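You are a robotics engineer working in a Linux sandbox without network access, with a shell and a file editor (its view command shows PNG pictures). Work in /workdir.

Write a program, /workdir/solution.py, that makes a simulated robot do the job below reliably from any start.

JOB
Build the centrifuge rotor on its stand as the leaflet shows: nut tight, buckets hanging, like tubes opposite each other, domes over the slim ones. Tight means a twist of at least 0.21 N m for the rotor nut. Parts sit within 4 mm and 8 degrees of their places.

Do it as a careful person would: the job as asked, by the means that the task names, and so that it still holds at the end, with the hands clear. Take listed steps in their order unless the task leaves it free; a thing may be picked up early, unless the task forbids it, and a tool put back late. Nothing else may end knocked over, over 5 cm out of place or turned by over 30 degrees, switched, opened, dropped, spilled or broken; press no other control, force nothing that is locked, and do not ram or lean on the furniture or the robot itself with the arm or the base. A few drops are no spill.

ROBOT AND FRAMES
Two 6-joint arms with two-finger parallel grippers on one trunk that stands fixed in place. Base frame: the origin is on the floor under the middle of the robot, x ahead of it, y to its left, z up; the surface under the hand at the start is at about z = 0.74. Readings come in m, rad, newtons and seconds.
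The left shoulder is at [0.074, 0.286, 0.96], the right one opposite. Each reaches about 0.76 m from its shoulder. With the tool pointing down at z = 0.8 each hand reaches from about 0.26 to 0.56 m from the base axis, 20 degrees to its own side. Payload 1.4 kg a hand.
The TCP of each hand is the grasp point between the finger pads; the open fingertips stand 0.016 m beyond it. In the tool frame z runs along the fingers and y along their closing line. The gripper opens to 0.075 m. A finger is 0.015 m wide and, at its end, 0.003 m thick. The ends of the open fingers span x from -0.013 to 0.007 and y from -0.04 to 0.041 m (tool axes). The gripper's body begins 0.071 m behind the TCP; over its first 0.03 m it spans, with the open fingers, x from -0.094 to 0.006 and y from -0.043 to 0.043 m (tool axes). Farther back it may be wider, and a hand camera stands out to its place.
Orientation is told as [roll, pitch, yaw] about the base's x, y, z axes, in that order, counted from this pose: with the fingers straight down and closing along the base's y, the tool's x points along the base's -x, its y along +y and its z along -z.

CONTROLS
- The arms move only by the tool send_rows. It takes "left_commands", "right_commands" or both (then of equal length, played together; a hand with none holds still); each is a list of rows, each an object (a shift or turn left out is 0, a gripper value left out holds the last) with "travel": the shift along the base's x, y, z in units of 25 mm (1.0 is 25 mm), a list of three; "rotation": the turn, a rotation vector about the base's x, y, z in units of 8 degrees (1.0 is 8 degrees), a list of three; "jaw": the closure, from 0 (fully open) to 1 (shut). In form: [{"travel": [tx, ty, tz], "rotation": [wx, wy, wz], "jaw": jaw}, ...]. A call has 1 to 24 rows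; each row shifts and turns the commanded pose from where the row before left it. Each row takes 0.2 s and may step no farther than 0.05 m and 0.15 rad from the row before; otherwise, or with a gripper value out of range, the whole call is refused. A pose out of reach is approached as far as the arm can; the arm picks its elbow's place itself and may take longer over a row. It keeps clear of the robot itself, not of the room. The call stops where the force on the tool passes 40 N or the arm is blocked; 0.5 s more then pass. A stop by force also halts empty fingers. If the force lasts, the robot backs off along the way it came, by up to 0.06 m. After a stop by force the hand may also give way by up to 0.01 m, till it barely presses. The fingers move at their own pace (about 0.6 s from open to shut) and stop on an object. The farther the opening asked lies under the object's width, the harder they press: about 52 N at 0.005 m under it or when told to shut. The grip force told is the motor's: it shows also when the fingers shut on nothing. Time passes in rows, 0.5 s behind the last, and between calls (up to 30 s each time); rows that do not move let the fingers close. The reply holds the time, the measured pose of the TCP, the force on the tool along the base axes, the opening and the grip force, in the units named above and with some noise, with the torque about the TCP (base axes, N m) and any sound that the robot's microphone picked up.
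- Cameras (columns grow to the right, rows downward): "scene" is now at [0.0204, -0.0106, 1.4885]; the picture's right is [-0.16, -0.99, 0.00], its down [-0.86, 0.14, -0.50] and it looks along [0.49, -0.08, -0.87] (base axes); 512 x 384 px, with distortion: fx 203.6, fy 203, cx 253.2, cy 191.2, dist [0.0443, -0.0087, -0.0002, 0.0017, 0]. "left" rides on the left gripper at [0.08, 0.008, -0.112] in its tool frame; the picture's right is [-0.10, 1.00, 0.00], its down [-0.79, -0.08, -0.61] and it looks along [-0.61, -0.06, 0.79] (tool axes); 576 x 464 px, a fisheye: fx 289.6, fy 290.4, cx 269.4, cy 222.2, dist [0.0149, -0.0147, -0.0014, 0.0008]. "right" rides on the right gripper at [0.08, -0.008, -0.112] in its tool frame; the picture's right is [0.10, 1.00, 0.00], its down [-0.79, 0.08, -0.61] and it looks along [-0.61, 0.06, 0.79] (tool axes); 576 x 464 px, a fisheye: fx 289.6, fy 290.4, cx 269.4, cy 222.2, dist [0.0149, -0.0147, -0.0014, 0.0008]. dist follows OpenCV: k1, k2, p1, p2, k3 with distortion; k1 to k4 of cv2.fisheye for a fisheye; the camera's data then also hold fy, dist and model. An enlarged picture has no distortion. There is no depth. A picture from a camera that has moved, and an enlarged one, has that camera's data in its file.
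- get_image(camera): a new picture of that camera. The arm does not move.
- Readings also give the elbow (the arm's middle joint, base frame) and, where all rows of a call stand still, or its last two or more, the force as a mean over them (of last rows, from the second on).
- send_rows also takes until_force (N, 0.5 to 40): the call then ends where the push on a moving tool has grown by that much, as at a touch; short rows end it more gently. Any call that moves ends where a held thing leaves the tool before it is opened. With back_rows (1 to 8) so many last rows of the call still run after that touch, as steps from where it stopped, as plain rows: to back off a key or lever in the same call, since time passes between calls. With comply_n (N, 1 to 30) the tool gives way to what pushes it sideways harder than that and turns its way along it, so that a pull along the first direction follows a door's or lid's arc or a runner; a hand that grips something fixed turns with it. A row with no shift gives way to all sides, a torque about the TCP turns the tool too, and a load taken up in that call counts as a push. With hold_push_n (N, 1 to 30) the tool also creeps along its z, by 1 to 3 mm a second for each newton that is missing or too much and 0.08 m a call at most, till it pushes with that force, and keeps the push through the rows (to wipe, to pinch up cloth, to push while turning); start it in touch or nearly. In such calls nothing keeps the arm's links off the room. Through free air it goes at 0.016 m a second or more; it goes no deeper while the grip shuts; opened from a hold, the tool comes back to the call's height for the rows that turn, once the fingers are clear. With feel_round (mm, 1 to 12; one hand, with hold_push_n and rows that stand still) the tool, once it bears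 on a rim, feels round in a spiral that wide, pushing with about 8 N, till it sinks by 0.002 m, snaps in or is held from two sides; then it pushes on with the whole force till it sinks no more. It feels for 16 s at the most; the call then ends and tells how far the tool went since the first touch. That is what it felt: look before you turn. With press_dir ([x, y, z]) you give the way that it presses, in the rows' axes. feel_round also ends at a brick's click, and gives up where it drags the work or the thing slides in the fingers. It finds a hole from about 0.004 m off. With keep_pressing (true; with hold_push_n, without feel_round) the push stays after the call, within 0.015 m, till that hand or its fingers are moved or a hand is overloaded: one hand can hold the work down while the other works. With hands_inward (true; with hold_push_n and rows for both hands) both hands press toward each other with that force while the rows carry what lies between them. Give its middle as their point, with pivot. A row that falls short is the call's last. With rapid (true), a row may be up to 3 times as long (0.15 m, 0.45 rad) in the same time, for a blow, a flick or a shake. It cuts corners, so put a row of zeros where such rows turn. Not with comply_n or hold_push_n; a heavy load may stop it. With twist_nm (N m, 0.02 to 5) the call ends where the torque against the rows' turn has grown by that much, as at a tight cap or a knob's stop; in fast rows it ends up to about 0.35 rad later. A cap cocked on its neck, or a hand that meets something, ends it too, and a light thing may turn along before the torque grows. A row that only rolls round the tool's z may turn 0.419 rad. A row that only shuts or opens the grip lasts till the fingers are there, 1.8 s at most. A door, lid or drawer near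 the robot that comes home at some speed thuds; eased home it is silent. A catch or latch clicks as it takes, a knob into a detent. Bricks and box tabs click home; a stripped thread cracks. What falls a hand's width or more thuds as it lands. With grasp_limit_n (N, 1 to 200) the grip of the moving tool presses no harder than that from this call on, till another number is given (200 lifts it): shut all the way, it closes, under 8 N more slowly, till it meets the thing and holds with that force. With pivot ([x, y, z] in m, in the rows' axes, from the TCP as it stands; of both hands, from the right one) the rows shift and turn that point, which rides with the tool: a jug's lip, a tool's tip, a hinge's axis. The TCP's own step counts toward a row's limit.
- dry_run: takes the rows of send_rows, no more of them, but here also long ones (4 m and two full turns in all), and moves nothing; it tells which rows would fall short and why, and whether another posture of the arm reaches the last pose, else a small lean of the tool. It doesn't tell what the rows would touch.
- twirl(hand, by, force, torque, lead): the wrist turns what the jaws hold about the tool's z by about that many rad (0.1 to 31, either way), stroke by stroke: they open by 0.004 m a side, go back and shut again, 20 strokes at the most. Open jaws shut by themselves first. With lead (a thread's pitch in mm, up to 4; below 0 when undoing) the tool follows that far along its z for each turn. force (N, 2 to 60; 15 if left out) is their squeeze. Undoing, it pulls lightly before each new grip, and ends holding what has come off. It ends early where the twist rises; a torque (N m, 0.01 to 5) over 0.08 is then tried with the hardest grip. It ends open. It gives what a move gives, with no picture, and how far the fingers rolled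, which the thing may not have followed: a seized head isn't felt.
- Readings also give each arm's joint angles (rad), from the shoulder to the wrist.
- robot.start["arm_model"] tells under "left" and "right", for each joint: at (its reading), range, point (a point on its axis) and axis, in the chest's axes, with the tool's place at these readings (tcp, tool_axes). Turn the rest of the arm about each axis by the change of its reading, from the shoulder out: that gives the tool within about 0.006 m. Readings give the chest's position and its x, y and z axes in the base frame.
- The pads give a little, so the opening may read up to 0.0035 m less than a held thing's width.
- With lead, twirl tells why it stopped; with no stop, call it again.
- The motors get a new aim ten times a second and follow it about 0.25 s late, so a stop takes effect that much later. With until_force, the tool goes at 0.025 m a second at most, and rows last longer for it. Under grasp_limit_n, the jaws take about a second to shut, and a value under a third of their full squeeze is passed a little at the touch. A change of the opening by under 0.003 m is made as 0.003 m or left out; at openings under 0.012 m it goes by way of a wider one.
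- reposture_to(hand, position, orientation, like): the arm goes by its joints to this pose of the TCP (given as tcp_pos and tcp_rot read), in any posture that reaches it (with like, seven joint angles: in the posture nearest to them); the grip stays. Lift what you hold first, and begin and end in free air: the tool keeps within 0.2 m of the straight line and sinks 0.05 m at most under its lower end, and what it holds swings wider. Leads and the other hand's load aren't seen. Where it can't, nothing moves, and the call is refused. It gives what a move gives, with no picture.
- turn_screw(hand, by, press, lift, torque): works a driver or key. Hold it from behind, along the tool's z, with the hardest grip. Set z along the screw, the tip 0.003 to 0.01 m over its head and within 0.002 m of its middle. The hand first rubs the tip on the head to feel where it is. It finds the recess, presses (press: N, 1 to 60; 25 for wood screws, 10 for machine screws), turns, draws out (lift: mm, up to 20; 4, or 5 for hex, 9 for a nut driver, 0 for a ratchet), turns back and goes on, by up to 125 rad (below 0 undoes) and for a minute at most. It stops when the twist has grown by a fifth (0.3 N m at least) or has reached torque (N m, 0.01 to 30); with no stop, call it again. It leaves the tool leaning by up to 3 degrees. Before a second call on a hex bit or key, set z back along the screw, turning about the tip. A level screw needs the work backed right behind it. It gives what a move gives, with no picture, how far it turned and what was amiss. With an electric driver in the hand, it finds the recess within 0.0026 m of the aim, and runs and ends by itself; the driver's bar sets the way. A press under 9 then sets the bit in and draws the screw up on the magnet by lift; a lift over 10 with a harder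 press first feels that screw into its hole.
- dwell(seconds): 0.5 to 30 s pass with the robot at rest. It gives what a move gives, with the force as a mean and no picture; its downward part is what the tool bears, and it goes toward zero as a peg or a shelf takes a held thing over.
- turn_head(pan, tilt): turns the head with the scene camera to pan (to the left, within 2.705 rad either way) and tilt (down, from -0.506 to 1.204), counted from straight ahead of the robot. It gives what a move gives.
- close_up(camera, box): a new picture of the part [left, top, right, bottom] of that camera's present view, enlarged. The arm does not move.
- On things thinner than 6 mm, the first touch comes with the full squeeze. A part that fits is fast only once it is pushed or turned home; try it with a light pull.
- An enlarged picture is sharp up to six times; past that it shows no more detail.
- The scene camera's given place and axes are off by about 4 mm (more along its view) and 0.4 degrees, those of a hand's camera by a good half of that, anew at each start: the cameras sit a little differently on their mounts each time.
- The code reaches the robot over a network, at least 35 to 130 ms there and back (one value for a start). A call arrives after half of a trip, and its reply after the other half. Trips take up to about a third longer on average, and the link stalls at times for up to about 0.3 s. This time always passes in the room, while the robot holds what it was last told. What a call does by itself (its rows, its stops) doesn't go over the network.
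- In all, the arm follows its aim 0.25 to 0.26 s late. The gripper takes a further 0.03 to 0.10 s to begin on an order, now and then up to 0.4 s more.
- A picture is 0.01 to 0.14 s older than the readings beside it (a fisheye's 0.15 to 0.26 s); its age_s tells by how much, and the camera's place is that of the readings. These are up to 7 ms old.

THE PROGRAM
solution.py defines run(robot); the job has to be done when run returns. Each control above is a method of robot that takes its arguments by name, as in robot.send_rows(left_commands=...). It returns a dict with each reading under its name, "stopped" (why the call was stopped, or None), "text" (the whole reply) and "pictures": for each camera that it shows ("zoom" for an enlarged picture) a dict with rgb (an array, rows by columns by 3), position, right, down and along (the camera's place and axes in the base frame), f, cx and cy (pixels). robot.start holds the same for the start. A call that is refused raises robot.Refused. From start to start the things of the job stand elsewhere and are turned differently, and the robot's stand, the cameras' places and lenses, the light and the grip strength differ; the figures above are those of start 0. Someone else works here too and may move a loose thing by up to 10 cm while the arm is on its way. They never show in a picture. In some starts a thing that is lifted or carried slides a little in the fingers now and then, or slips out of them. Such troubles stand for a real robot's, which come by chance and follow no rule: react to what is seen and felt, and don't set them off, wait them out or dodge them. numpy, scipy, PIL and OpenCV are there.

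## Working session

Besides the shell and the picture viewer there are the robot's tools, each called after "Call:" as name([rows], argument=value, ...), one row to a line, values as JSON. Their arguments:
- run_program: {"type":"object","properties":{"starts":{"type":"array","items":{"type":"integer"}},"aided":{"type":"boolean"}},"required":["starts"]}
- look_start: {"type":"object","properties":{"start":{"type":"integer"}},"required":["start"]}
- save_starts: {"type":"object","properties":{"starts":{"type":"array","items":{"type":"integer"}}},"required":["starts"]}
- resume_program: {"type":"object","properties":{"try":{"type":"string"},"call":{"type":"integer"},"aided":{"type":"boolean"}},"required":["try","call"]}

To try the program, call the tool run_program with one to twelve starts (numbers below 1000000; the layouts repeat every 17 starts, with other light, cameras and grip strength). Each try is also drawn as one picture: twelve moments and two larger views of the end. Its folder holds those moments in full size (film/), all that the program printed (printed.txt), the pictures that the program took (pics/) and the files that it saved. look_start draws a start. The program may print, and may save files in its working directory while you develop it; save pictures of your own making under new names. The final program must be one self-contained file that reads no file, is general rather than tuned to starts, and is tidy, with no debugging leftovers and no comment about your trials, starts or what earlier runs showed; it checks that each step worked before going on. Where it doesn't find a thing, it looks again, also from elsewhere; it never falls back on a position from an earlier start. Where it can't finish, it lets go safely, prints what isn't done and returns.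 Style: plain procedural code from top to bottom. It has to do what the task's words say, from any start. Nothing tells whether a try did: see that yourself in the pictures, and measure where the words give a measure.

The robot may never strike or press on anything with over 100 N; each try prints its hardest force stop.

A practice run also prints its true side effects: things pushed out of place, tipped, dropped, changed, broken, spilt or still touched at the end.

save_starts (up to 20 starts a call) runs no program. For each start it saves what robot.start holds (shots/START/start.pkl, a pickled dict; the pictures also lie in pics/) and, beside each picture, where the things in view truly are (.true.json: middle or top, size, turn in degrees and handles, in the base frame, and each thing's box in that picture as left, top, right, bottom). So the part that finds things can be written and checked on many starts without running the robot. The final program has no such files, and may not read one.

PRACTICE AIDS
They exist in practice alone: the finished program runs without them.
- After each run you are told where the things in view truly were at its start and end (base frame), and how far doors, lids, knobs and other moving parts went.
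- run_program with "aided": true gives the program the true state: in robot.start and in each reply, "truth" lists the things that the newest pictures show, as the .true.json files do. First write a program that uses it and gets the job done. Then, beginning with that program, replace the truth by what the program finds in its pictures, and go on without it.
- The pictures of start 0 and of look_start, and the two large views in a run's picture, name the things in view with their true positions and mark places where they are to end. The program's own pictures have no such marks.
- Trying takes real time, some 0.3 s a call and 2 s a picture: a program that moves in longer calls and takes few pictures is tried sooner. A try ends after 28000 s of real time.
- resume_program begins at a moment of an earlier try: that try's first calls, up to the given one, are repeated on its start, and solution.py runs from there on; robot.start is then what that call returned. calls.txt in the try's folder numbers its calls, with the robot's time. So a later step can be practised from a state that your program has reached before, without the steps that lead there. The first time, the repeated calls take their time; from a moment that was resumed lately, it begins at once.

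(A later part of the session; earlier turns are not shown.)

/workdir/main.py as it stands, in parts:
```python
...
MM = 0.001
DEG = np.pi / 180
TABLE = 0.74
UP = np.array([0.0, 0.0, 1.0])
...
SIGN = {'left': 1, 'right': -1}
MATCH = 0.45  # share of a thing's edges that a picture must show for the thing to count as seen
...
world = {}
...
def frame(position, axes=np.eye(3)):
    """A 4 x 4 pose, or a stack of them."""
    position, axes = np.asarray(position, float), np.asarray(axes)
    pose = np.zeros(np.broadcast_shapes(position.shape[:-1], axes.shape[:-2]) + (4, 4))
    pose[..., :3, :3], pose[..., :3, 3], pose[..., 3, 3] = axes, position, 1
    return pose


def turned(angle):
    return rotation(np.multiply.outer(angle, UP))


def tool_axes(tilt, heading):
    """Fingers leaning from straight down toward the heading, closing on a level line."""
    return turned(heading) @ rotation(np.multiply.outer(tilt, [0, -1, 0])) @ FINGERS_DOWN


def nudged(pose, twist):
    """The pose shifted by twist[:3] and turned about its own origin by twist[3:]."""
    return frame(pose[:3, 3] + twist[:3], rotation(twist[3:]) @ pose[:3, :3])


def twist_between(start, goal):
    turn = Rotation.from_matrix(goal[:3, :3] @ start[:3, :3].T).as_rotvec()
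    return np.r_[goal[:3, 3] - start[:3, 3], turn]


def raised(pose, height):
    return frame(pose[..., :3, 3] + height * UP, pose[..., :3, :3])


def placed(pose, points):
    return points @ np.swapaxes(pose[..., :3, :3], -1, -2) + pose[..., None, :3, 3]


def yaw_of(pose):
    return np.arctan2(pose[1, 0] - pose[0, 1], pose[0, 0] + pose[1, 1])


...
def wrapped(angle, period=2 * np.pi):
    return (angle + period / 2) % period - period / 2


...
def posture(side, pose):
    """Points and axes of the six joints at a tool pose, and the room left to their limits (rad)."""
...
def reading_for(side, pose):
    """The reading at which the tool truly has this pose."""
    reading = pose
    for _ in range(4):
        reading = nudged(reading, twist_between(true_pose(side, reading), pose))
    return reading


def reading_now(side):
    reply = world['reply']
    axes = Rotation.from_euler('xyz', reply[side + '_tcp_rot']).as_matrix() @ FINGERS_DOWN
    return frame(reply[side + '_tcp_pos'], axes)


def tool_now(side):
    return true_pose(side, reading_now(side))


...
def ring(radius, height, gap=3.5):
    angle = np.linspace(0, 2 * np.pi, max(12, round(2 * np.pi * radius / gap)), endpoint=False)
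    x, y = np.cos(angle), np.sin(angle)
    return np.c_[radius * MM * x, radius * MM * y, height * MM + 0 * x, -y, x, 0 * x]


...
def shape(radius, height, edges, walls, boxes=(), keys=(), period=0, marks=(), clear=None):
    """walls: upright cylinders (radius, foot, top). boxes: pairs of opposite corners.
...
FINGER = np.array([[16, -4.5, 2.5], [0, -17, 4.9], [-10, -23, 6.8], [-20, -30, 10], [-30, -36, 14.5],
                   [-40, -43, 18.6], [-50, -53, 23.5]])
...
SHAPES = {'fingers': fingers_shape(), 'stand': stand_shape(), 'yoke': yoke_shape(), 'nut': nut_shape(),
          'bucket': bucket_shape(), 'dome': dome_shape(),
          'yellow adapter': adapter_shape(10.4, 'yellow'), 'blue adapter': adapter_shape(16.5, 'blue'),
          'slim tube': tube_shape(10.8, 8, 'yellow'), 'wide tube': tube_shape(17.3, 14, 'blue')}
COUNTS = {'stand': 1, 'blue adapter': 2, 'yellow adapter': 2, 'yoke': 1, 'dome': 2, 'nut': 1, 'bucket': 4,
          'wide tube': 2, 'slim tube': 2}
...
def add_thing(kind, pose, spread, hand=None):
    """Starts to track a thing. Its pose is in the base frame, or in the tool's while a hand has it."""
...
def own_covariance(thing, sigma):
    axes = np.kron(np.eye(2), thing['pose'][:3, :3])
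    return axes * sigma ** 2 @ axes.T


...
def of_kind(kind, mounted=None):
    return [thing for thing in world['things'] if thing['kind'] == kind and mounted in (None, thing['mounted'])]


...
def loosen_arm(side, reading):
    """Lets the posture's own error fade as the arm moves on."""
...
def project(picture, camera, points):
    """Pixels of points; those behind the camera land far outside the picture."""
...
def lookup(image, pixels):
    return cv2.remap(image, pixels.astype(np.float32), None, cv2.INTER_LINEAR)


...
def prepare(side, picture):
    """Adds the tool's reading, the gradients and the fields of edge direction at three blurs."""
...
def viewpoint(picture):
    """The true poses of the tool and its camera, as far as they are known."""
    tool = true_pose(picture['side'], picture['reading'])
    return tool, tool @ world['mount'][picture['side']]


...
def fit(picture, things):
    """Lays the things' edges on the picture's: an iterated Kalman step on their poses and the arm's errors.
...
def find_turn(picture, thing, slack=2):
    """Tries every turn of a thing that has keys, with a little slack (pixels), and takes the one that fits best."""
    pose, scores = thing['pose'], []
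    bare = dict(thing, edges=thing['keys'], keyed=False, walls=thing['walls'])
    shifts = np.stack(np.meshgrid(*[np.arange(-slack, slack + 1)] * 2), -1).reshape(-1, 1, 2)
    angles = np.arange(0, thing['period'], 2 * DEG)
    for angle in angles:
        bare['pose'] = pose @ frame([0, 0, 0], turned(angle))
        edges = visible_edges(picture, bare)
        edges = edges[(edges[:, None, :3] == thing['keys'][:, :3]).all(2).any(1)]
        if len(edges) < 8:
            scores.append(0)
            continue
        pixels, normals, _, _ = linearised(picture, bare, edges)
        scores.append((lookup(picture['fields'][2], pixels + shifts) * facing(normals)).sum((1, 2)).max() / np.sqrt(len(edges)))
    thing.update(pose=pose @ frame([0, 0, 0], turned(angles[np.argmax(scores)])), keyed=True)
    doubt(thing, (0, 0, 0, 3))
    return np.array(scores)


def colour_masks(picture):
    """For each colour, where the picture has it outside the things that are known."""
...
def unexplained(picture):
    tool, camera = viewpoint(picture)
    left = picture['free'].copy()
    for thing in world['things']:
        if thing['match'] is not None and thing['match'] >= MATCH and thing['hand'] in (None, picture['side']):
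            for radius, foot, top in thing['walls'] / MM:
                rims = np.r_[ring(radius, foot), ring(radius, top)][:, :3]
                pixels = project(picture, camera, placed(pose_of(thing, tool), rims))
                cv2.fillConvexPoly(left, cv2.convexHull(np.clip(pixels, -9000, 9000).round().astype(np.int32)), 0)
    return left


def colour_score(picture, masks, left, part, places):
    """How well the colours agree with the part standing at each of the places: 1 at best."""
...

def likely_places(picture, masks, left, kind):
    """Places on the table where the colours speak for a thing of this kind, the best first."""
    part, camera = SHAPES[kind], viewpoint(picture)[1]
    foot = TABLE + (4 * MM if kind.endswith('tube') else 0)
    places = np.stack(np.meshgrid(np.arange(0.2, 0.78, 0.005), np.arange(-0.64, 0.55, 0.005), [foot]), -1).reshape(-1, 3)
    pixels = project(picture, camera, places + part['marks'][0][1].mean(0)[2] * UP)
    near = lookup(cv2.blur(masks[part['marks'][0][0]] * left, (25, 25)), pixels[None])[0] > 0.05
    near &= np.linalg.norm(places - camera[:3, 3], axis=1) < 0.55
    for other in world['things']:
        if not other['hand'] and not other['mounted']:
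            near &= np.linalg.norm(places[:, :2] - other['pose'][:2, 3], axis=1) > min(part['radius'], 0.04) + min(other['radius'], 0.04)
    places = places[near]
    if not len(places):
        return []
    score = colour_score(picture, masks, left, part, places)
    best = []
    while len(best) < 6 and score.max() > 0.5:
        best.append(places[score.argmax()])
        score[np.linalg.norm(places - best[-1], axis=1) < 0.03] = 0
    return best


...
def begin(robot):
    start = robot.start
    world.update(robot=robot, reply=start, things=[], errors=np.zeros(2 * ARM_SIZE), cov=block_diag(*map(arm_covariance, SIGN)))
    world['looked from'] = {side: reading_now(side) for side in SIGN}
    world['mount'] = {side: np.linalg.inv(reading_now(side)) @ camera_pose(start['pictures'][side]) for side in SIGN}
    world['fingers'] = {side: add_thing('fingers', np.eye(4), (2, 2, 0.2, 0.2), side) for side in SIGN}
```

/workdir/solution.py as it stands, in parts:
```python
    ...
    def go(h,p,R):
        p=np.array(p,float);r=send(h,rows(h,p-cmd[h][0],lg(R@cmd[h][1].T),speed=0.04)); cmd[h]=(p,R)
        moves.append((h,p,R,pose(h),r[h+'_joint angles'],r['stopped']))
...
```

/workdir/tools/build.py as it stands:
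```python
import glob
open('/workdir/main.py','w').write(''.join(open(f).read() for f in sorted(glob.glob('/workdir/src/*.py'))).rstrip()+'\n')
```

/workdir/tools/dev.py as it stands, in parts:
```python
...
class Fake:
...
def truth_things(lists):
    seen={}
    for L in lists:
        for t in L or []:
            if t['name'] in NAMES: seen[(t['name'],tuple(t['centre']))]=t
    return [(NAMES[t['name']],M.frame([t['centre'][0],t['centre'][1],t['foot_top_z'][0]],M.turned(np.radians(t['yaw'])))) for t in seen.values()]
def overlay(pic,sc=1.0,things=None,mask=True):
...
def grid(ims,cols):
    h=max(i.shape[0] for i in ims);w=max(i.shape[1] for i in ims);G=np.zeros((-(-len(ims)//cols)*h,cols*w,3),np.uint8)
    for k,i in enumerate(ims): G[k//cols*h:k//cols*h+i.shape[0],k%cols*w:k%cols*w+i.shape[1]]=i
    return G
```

View /workdir/view/a.png

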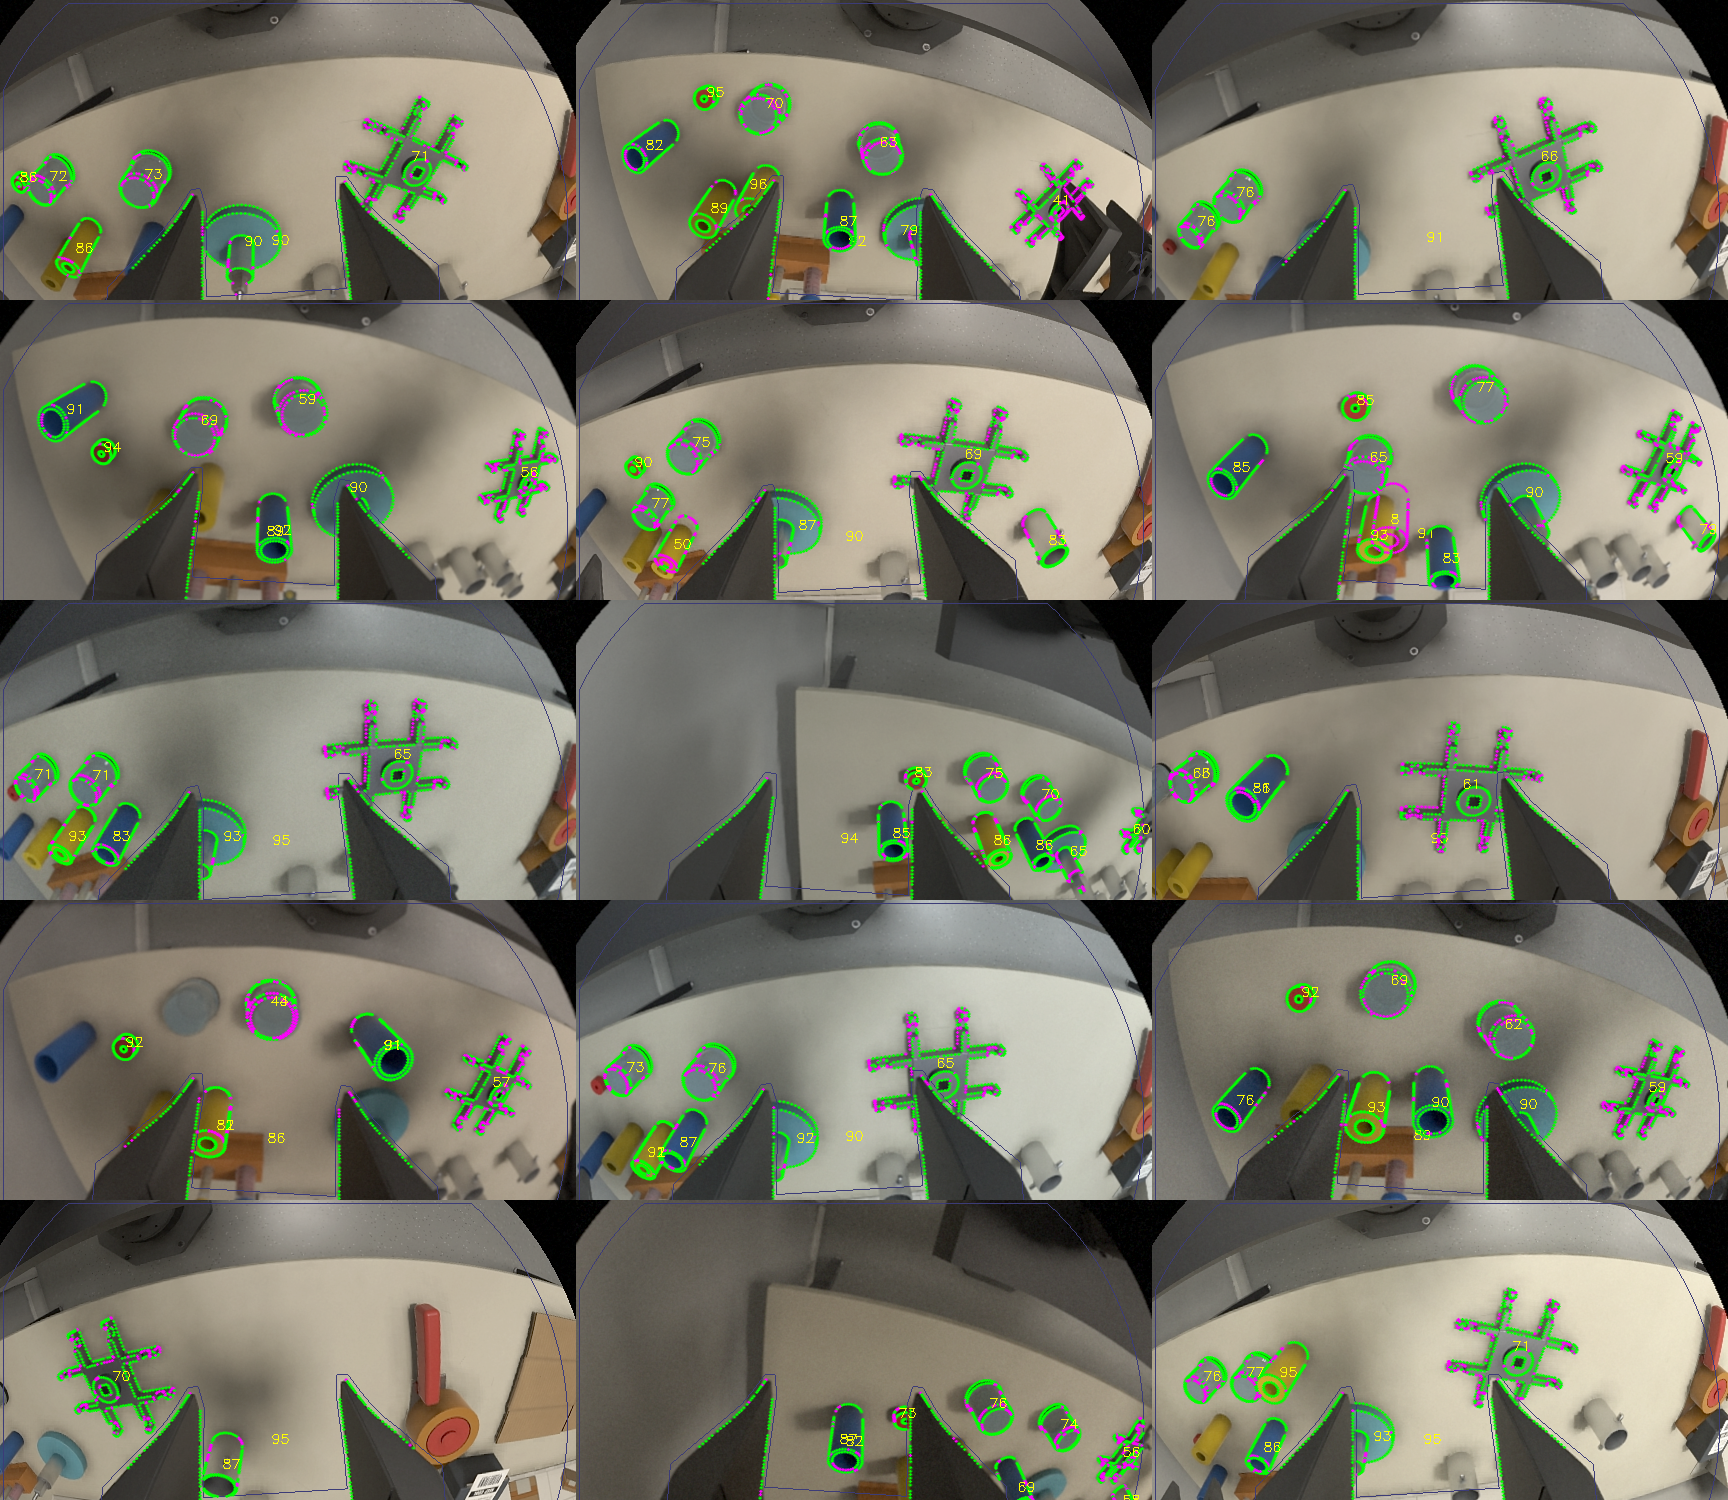

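```bash
cd /workdir
python - <<'E'
s=open('src/c_vision.py').read()
a=s.index("def likely_places(")
s=s[:a]+'''def room_for(kind, places):
    """Whether a part could stand at each of the places without overlapping a known one."""
    free = np.ones(len(places), bool)
    for other in world['things']:
        if not other['hand'] and not other['mounted']:
            least = min(SHAPES[kind]['radius'], 0.04) + min(other['radius'], 0.04) - 6 * MM
            free &= np.linalg.norm(places[:, :2] - other['pose'][:2, 3], axis=1) > least
    return free


def likely_places(picture, masks, left, kind):
    """Places on the table where the colours speak for a thing of this kind, the best first."""
    part, camera = SHAPES[kind], viewpoint(picture)[1]
    colour, points = part['marks'][0]
    foot = TABLE + (4 * MM if kind.endswith('tube') else 0)
    places = np.stack(np.meshgrid(np.arange(0.2, 0.78, 0.005), np.arange(-0.64, 0.55, 0.005), [foot]), -1).reshape(-1, 3)
    places = places[(np.linalg.norm(places - camera[:3, 3], axis=1) < 0.55) & room_for(kind, places)]
    pixels = project(picture, camera, places + points[:, 2].mean() * UP)
    places = places[lookup(cv2.blur(masks[colour] * left, (25, 25)), pixels[None])[0] > 0.05]
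    score = colour_score(picture, masks, left, part, places) if len(places) else np.zeros(1)
    best = []
    while len(best) < 5 and score.max() > 0.6:
        best.append(places[score.argmax()])
        score[np.linalg.norm(places - best[-1], axis=1) < 0.03] = 0
    return best


def discover(picture):
    """Looks for the things that are still missing, by colour, and keeps those whose edges fit."""
    masks = colour_masks(picture)
    for kind, count in COUNTS.items():
        left = unexplained(picture)
        for place in likely_places(picture, masks, left, kind) if len(of_kind(kind)) < count else []:
            if len(of_kind(kind)) == count or not room_for(kind, place[None])[0]:
                continue
            before, poses = dict(world, things=list(world['things'])), [thing['pose'] for thing in world['things']]
            thing = add_thing(kind, frame(place), (5, 0.5, 1.5, 0) if kind.endswith('tube') else (5, 0.2, 0.1, 0))
            world['cov'][thing['slot'], thing['slot']] += own_covariance(thing, np.array([0.05, 0.05, 0, 0, 0, 0]))
            if kind == 'yoke':
                find_turn(picture, thing, slack=6)
            fit(picture, [thing])
            place = thing['pose'][None, :3, 3]
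            thing['cs'] = colour_score(picture, masks, left, thing, place)[0]
            thing['m0'] = thing['match']
            if (thing['match'] or 0) > MATCH + 0.1 and colour_score(picture, masks, left, thing, place)[0] > 0.6:
                left = unexplained(picture)
                continue
            world.update(before)
            for other, pose in zip(world['things'], poses):
                other['pose'] = pose


def look(side, focus=None, radius=0.075):
    """Takes a picture, of everything or enlarged on a ball round the focus, and fits the known things to it."""
    time.sleep(0.3)
    lens, camera = world['robot'].start['pictures'][side], tool_now(side) @ world['mount'][side]
    half = np.inf if focus is None else lens['f'] * np.arctan(radius / np.linalg.norm(focus - camera[:3, 3]))
    if half > 190:
        picture = world['robot'].get_image(camera=side)['pictures'][side]
    else:
        middle = np.clip(project(lens, camera, focus), half, np.array(lens['rgb'].shape[1::-1]) - half)
        picture = world['robot'].close_up(camera=side, box=np.r_[middle - half, middle + half].tolist())['pictures']['zoom']
    if world['fingers'][side]['doubt'].any():
        fit(prepare(side, picture), [world['fingers'][side]])
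    picture = prepare(side, picture)
    loosen_arm(side, picture['reading'])
    fit(picture, world['things'])
    return picture


def seen(thing):
    return thing['match'] is not None and thing['match'] >= MATCH


def point_on(thing, height, side=None):
    """The point of a thing's axis at this height (mm) over its foot."""
    pose = tool_now(thing['hand']) @ thing['pose'] if thing['hand'] else thing['pose']
    return pose[:3, 3] + height * MM * pose[:3, 2]


'''
s=s.replace("if thing['match'] is not None and thing['match'] >= MATCH and thing['hand']","if seen(thing) and thing['hand']")
s=s.replace("def point_on(thing, height, side=None)","def point_on(thing, height)")
s=s.replace("dict(thing, edges=thing['keys'], keyed=False, walls=thing['walls'])","dict(thing, edges=thing['keys'], keyed=False)")
open('src/c_vision.py','w').write(s)
E
cat > src/d_motion.py <<'E'
# ---------------------------------------------------------------- keeping clear

def columns(skip=()):
    """Everything that stands, as upright columns: x, y, radius, top."""
    found = list(world['rack'])
    for thing in world['things']:
        if not thing['hand'] and not any(thing is other for other in skip):
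            found += [[*thing['pose'][:2, 3], radius, thing['pose'][2, 3] + top] for radius, _, top in thing['walls']]
            for low, high in thing['boxes']:
                middle = placed(thing['pose'], (low + high)[None] / 2)[0]
                found.append([*middle[:2], np.linalg.norm((high - low)[:2]) / 2, thing['pose'][2, 3] + high[2]])
    return np.array(found + [[0, 0, 9, TABLE]])


def hand_points(gap):
    """Points on the underside of the fingers (first array) and of the rest of the hand, in the tool frame."""
    half = gap / MM / 2
    fingers = [[x, sign * y, z] for z, far, thickness in FINGER for sign in (1, -1)
               for x, y in ((6, half), (6, half + thickness), (min(far - 3, 1.7 * far), half + thickness / 3))]
    body = [[x, y, -68] for x in (-94, -44, 6) for y in (-50, 0, 50)] + [[x, 0, -115] for x in (30, 55)]
    camera = [[87 + x, y, -121 + z] for x, z in ((16, 0), (0, 16), (-16, 0), (0, -16)) for y in (-20, 0, 20)]
    return np.array(fingers) * MM, np.array(body + camera) * MM


def gaps(points, solids):
    """How far each point lies beside each column and above it."""
    beside = np.hypot(points[..., None, 0] - solids[:, 0], points[..., None, 1] - solids[:, 1]) - solids[:, 2]
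    return beside, points[..., None, 2] - solids[:, 3]


def clearance(poses, gap, skip=()):
    """How far the hand stays from other things and the trunk at each pose. The fingers' height is known best."""
    solids = np.vstack([columns(skip), [0, 0, 0.16, 2]])
    least = []
    for points, trust in zip(hand_points(gap), (5, 1)):
        beside, above = gaps(placed(poses, points), solids)
        least.append(np.maximum(beside, trust * above).min((-1, -2)))
    return np.minimum(*least)


def held_by(side):
    return next((thing for thing in world['things'] if thing['hand'] == side and thing['kind'] != 'fingers'), None)


def lift_needed(side, poses):
    """How much higher each pose must be for the hand and its load to pass well over everything."""
    points, load = np.vstack(hand_points(0.075)), held_by(side)
    if load:
        points = np.vstack([points, placed(load['pose'], np.r_[ring(load['radius'] / MM, 0, 12)[:, :3], [[0, 0, 0]]])])
    beside, above = gaps(placed(poses, points), columns())
    return np.where(beside < 0.03, 0.015 - above, 0).max((-1, -2)).clip(0)


# ---------------------------------------------------------------- moving

def command(side, steps, jaw=None, **options):
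    """Sends twists as rows. Returns why the robot stopped, or None."""
    rows = [dict(travel=(step[:3] / 0.025).tolist(), rotation=(step[3:] / (8 * DEG)).tolist()) for step in steps]
    if jaw is not None:
        rows[0]['jaw'] = jaw
    for first in range(0, len(rows), 24):
        world['reply'] = world['robot'].send_rows(**{side + '_commands': rows[first:first + 24]}, **options)
        if world['reply']['stopped']:
            break
    return world['reply']['stopped']


def follow(side, poses, pace=0.03, jaw=None, **options):
    """Moves the tool through true poses in straight legs of at most pace metres a row."""
    readings = [reading_now(side)] + [reading_for(side, pose) for pose in poses]
    steps = []
    for start, goal in zip(readings, readings[1:]):
        leg = twist_between(start, goal)
        count = int(max(np.linalg.norm(leg[:3]) / pace, np.linalg.norm(leg[3:]) / 0.14)) + 1
        steps += [leg / count] * count
    return command(side, steps, jaw, **options)


def miss(side, goal):
    """How far the tool is from a pose, counting a degree as 1.5 mm."""
    error = twist_between(tool_now(side), goal)
    return np.linalg.norm(np.r_[error[:3], error[3:] * 1.5 * MM / DEG])


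def settle(side, goal, within=1 * MM, tries=4, pace=0.02):
    """Moves straight to a pose and works off what the soft joints leave over."""
    for _ in range(tries):
        if miss(side, goal) < within or follow(side, [goal], pace):
            break
    return miss(side, goal) < 3 * within


def travel(side, goal, jaw=None):
    """Goes up, over everything that is in the way, and to the goal or as far above it as clears its neighbours."""
    start = tool_now(side)
    leg = twist_between(start, goal)
    count = int(max(np.linalg.norm(leg[:2]) / 0.033, np.linalg.norm(leg[3:]) / 0.11)) + 2
    shares = np.linspace(0, 1, count + 1)
    poses = np.array([nudged(start, leg * share) for share in shares - 0.08 * np.sin(2 * np.pi * shares)])
    lifts = lift_needed(side, poses)
    lifts = (lifts - 0.025 * abs(np.arange(count + 1)[:, None] - np.arange(count + 1))).max(1)
    path = [raised(pose, lift) for pose, lift in zip(poses, lifts)]
    if lifts[0] > 3 * MM and follow(side, path[:1]):
        return False
    return not follow(side, path[1:], 0.048, jaw)


def jaw_for(gap):
    return float(np.clip(1 - gap / 0.075, 0, 1))


def open_to(side, gap):
    command(side, [np.zeros(6)], jaw_for(gap))


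def shut(side, force):
    command(side, [np.zeros(6)], 1.0, grasp_limit_n=force)


def park(side):
    pose = frame([0.26, 0.45 * SIGN[side], 1.02], tool_axes(0.15, 0))
    if miss(side, pose) > 0.04:
        travel(side, pose, jaw=0.0)


def take_turn(side):
    """Sends the other arm out of the way."""
    park('left' if side == 'right' else 'right')


E
cat > src/e_plan.py <<'E'
# ---------------------------------------------------------------- choosing a grip

# Per part, in mm: width and height of the fingertips' grip, squeeze (N), height of its foot over its seat
# when it first meets its support, and when it is let go.
HANDLING = {
    'yoke': dict(width=42, height=19.5, force=200, entry=44, release=1),
    'nut': dict(width=31, height=4.5, force=30, entry=14, release=0),
    'bucket': dict(width=50, height=77.5, force=40, entry=74, release=1),
    'yellow adapter': dict(width=42.8, height=81, force=30, entry=85, release=6),
    'blue adapter': dict(width=42.8, height=81, force=30, entry=85, release=6),
    'slim tube': dict(width=21.6, height=103, force=20, entry=91, release=2),
    'wide tube': dict(width=34.6, height=103, force=20, entry=91, release=2),
    'dome': dict(width=51, height=38, force=20, entry=37, release=0),
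}
TILTS = np.arange(8, 62, 4) * DEG
HEADINGS = np.arange(-150, 151, 5) * DEG


def gap_for(kind):
    return (HANDLING[kind]['width'] + 15) * MM


def grip_pose(kind, foot, tilt, heading):
    """The fingers' pose round a part that stands upright on this foot point."""
    axes = tool_axes(tilt, heading)
    tip = foot + np.multiply.outer(HANDLING[kind]['height'] * MM + 5 * MM * np.sin(tilt), UP)
    return frame(tip - axes @ [1 * MM, 0, 16 * MM], axes)


def grip_scores(side, kind, foot, lift, skip=()):
    """For each tilt and heading: 1 where the hand has ample reach and room, from the grip up to the lift; 0 at the limit."""
    tilt, heading = (grid.ravel() for grid in np.meshgrid(TILTS, HEADINGS, indexing='ij'))
    poses = grip_pose(kind, foot, tilt, heading)
    offset = tool_now(side)[:3, :3] @ reading_now(side)[:3, :3].T
    readings = frame(poses[:, :3, 3], offset.T @ poses[:, :3, :3])
    score = np.minimum(posture(side, readings)[2], posture(side, raised(readings, lift))[2]) / 0.3
    some = score > -0.3
    score[some] = np.minimum(score[some], clearance(poses[some], gap_for(kind), skip) / 0.015)
    outward = np.arctan2(foot[1] - 0.3 * SIGN[side], foot[0] - 0.06)
    return (np.minimum(score, 1) - 0.08 * (heading - outward) ** 2 - 0.25 * abs(tilt - 0.4)).reshape(len(TILTS), -1)


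def seat_pose(seat):
    """Where a part belongs: upright, at an offset from a point on the axis of its support."""
    support = seat['support']
    yaw = yaw_of(support['pose']) + seat['turn']
    return frame(point_on(support, seat['over']) + turned(yaw) @ seat['offset'] * MM, turned(yaw))


def plan_grip(side, thing, seat):
    """The tilt and the headings for taking a thing and for setting it into its seat that leave the most room."""
    kind, foot, goal = thing['kind'], thing['pose'][:3, 3], seat_pose(seat)
    near = columns([thing])
    near = near[np.linalg.norm(near[:, :2] - foot[:2], axis=1) - near[:, 2] < thing['radius'] + 0.04]
    take = grip_scores(side, kind, foot, max(near[:, 3].max() + 0.015 - foot[2], 0.04), [thing])
    put = grip_scores(side, kind, goal[:3, 3] + HANDLING[kind]['release'] * MM * UP, (HANDLING[kind]['entry'] + 15) * MM, [thing])
    turn = HEADINGS - HEADINGS[:, None]
    score = np.minimum(take[:, :, None], put[:, None]) + 0.2 * (take[:, :, None] + put[:, None]) - 9 * (abs(turn) > 2.8)
    if thing['period']:
        score -= 9 * (abs(wrapped(turn - yaw_of(goal) + yaw_of(thing['pose']), thing['period'])) > 2.6 * DEG)
    tilt, first, second = np.unravel_index(score.argmax(), score.shape)
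    return dict(side=side, thing=thing, seat=seat, score=score.max(), tilt=TILTS[tilt], take=HEADINGS[first], put=HEADINGS[second])


E
cat > tools/t_plan.py <<'E'
from dev import *
import json
def truth(s):
    return truth_things([json.load(open(f'/workdir/shots/{s}/pics/000_{c}.true.json'))['things'] for c in('scene','left','right')])
def seat(sup,over,off,turn=0): return dict(support=sup,over=over,offset=np.array(off,float),turn=turn)
for s in range(17):
    d=pickle.load(open(f'/workdir/shots/{s}/start.pkl','rb')); M.begin(Fake(d)); W=M.world; W['rack']=[]
    for k,T in truth(s): t=M.add_thing(k,T,(0.4,0.2,0.05,0.5))
    W['rack']=[[*t['pose'][:2,3],.035,.802] for t in W['things'] if t['kind'].endswith('tube')]
    out=[];t0=time.time()
    def do(kind,seats,side):
        res=[]
        far=lambda q:-np.linalg.norm(M.seat_pose(q)[:2,3]-[.06,.3*M.SIGN[side]])
        for q in sorted(seats,key=far):
            k=q.get('kind',kind); c=M.of_kind(k,False)
            if not c: continue
            ps=[M.plan_grip(side,t,q) for t in c]; p=max(ps,key=lambda p:p['score']+2*np.linalg.norm(p['thing']['pose'][:2,3]-[.06,.3*M.SIGN[side]]))
            out.append('%s%.1f/%d'%(k[:2],p['score'],round(p['tilt']*57.3))); p['thing'].update(pose=M.seat_pose(q),mounted=True); res.append(p['thing'])
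        return res
    y,=do('yoke',[seat(M.of_kind('stand')[0],85,[0,0,0])],'left')
    B=do('bucket',[seat(y,12,[75,0,-68],k*np.pi/2) for k in range(4)],'left')
    B.sort(key=lambda b:np.linalg.norm(b['pose'][:2,3]-[.06,-.3])); col=dict(zip(map(id,B),['blue','yellow','yellow','blue']))
    A=do('',[dict(seat(b,88,[0,0,-85]),kind=col[id(b)]+' adapter') for b in B],'right')
    do('',[dict(seat(a,95,[0,0,-91]),kind='slim tube' if a['kind'][0]=='y' else 'wide tube') for a in A],'right')
    do('dome',[seat(b,88,[0,0,0]) for b in B if col[id(b)]=='yellow'],'right')
    print(s,'%.1f'%(time.time()-t0),' '.join(out))
E
python tools/build.py; cd tools; python t_plan.py
```

```text
0 1.2 yo1.3/32 bu1.2/48 bu1.3/44 bu1.3/40 bu1.4/24 bl0.9/40 ye0.9/32 ye1.0/24 bl1.0/24 wi1.2/48 sl1.3/40 sl1.3/36 wi1.4/28 do1.3/36 do1.4/24
1 1.1 yo1.3/36 bu1.2/52 bu1.2/52 bu1.3/32 bu1.4/28 bl0.9/32 ye1.0/24 ye1.0/24 bl0.1/24 wi1.3/44 sl1.3/40 sl1.3/40 wi1.3/32 do1.4/28 do1.4/24
2 1.2 yo1.3/36 bu1.2/52 bu1.2/48 bu1.3/28 bu1.3/28 bl0.9/32 ye1.0/28 ye1.0/24 bl1.0/24 wi1.3/40 sl1.3/40 sl1.3/36 wi1.4/28 do1.4/28 do1.4/24
3 1.2 yo1.3/32 bu1.1/52 bu1.3/40 bu1.3/32 bu1.3/24 bl0.9/36 ye0.9/32 ye1.0/24 bl1.0/24 wi1.3/44 sl1.3/36 sl1.3/32 wi1.4/24 do1.3/32 do1.4/24
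4 1.1 yo1.3/36 bu1.0/52 bu1.3/44 bu1.3/40 bu1.3/36 bl0.9/32 ye1.0/28 ye1.0/24 bl1.0/24 wi1.3/40 sl1.3/36 sl1.4/28 wi1.4/24 do1.3/28 do1.4/24
5 1.2 yo1.3/32 bu1.2/52 bu1.3/40 bu1.3/32 bu1.3/24 bl0.9/32 ye1.0/28 ye1.0/24 bl1.0/24 wi1.3/40 sl1.3/36 sl1.3/32 wi1.4/24 do1.3/32 do1.4/24
6 1.1 yo1.3/32 bu1.1/52 bu1.3/40 bu1.3/36 bu1.4/24 bl0.9/44 ye0.9/40 ye1.0/24 bl1.0/24 wi1.2/48 sl1.3/44 sl1.3/36 wi1.4/28 do1.3/40 do1.4/24
7 1.1 yo1.3/40 bu1.1/56 bu1.2/52 bu1.3/32 bu1.3/32 bl0.9/36 ye0.9/32 ye1.0/24 bl1.0/24 wi1.3/44 sl1.3/40 sl1.3/44 wi1.3/36 do1.3/32 do1.4/24
8 1.1 yo1.3/40 bu0.5/60 bu1.2/48 bu1.3/40 bu1.3/28 bl0.9/40 ye1.0/28 ye1.0/24 bl1.0/24 wi1.3/44 sl1.3/40 sl1.3/36 wi1.3/32 do1.3/32 do1.4/24
9 1.1 yo1.3/36 bu1.2/52 bu1.2/48 bu1.3/32 bu1.3/28 bl0.9/40 ye1.0/28 ye1.0/24 bl1.0/24 wi1.2/48 sl1.3/40 sl1.3/36 wi1.3/32 do1.3/32 do1.4/28
10 1.1 yo1.3/32 bu1.2/52 bu1.3/44 bu1.4/28 bu1.4/24 bl0.9/44 ye0.9/32 ye1.0/24 bl1.0/24 wi1.2/48 sl1.3/40 sl1.3/40 wi1.3/32 do1.3/36 do1.4/28
11 1.1 yo1.3/28 bu1.3/44 bu1.3/44 bu1.3/32 bu1.4/28 bl0.9/40 ye0.9/32 ye1.0/24 bl1.0/24 wi1.3/44 sl1.3/40 sl1.4/28 wi1.4/24 do1.3/32 do1.4/24
12 1.1 yo1.3/36 bu1.2/52 bu1.2/48 bu1.3/32 bu1.4/28 bl0.9/40 ye0.9/32 ye1.0/24 bl1.0/24 wi1.3/44 sl1.3/36 sl1.3/32 wi1.4/24 do1.3/32 do1.4/24
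13 1.0 yo1.3/40 bu0.6/52 bu1.3/44 bu1.3/40 bu1.2/36 bl0.9/40 ye0.9/36 ye1.0/24 bl1.0/24 wi1.2/48 sl1.3/40 sl1.3/36 wi1.4/28 do1.3/36 do1.4/24
14 1.2 yo1.3/32 bu1.2/48 bu1.2/48 bu1.4/28 bu1.4/24 bl0.9/40 ye0.7/36 ye1.0/24 bl1.0/24 wi1.2/48 sl1.3/36 sl1.3/32 wi1.4/24 do1.3/32 do1.4/24
15 1.0 yo1.3/44 bu0.4/60 bu1.2/52 bu1.3/44 bu1.3/36 bl0.9/36 ye0.9/36 ye1.0/24 bl1.0/24 wi1.3/40 sl1.3/40 sl1.3/32 wi1.4/24 do1.3/36 do1.4/24
16 1.0 yo1.3/32 bu1.2/48 bu1.3/44 bu1.3/32 bu1.4/28 bl0.9/44 ye0.9/32 ye1.0/24 bl1.0/24 wi1.2/48 sl1.3/40 sl1.3/32 wi1.4/28 do1.3/36 do1.4/28
```

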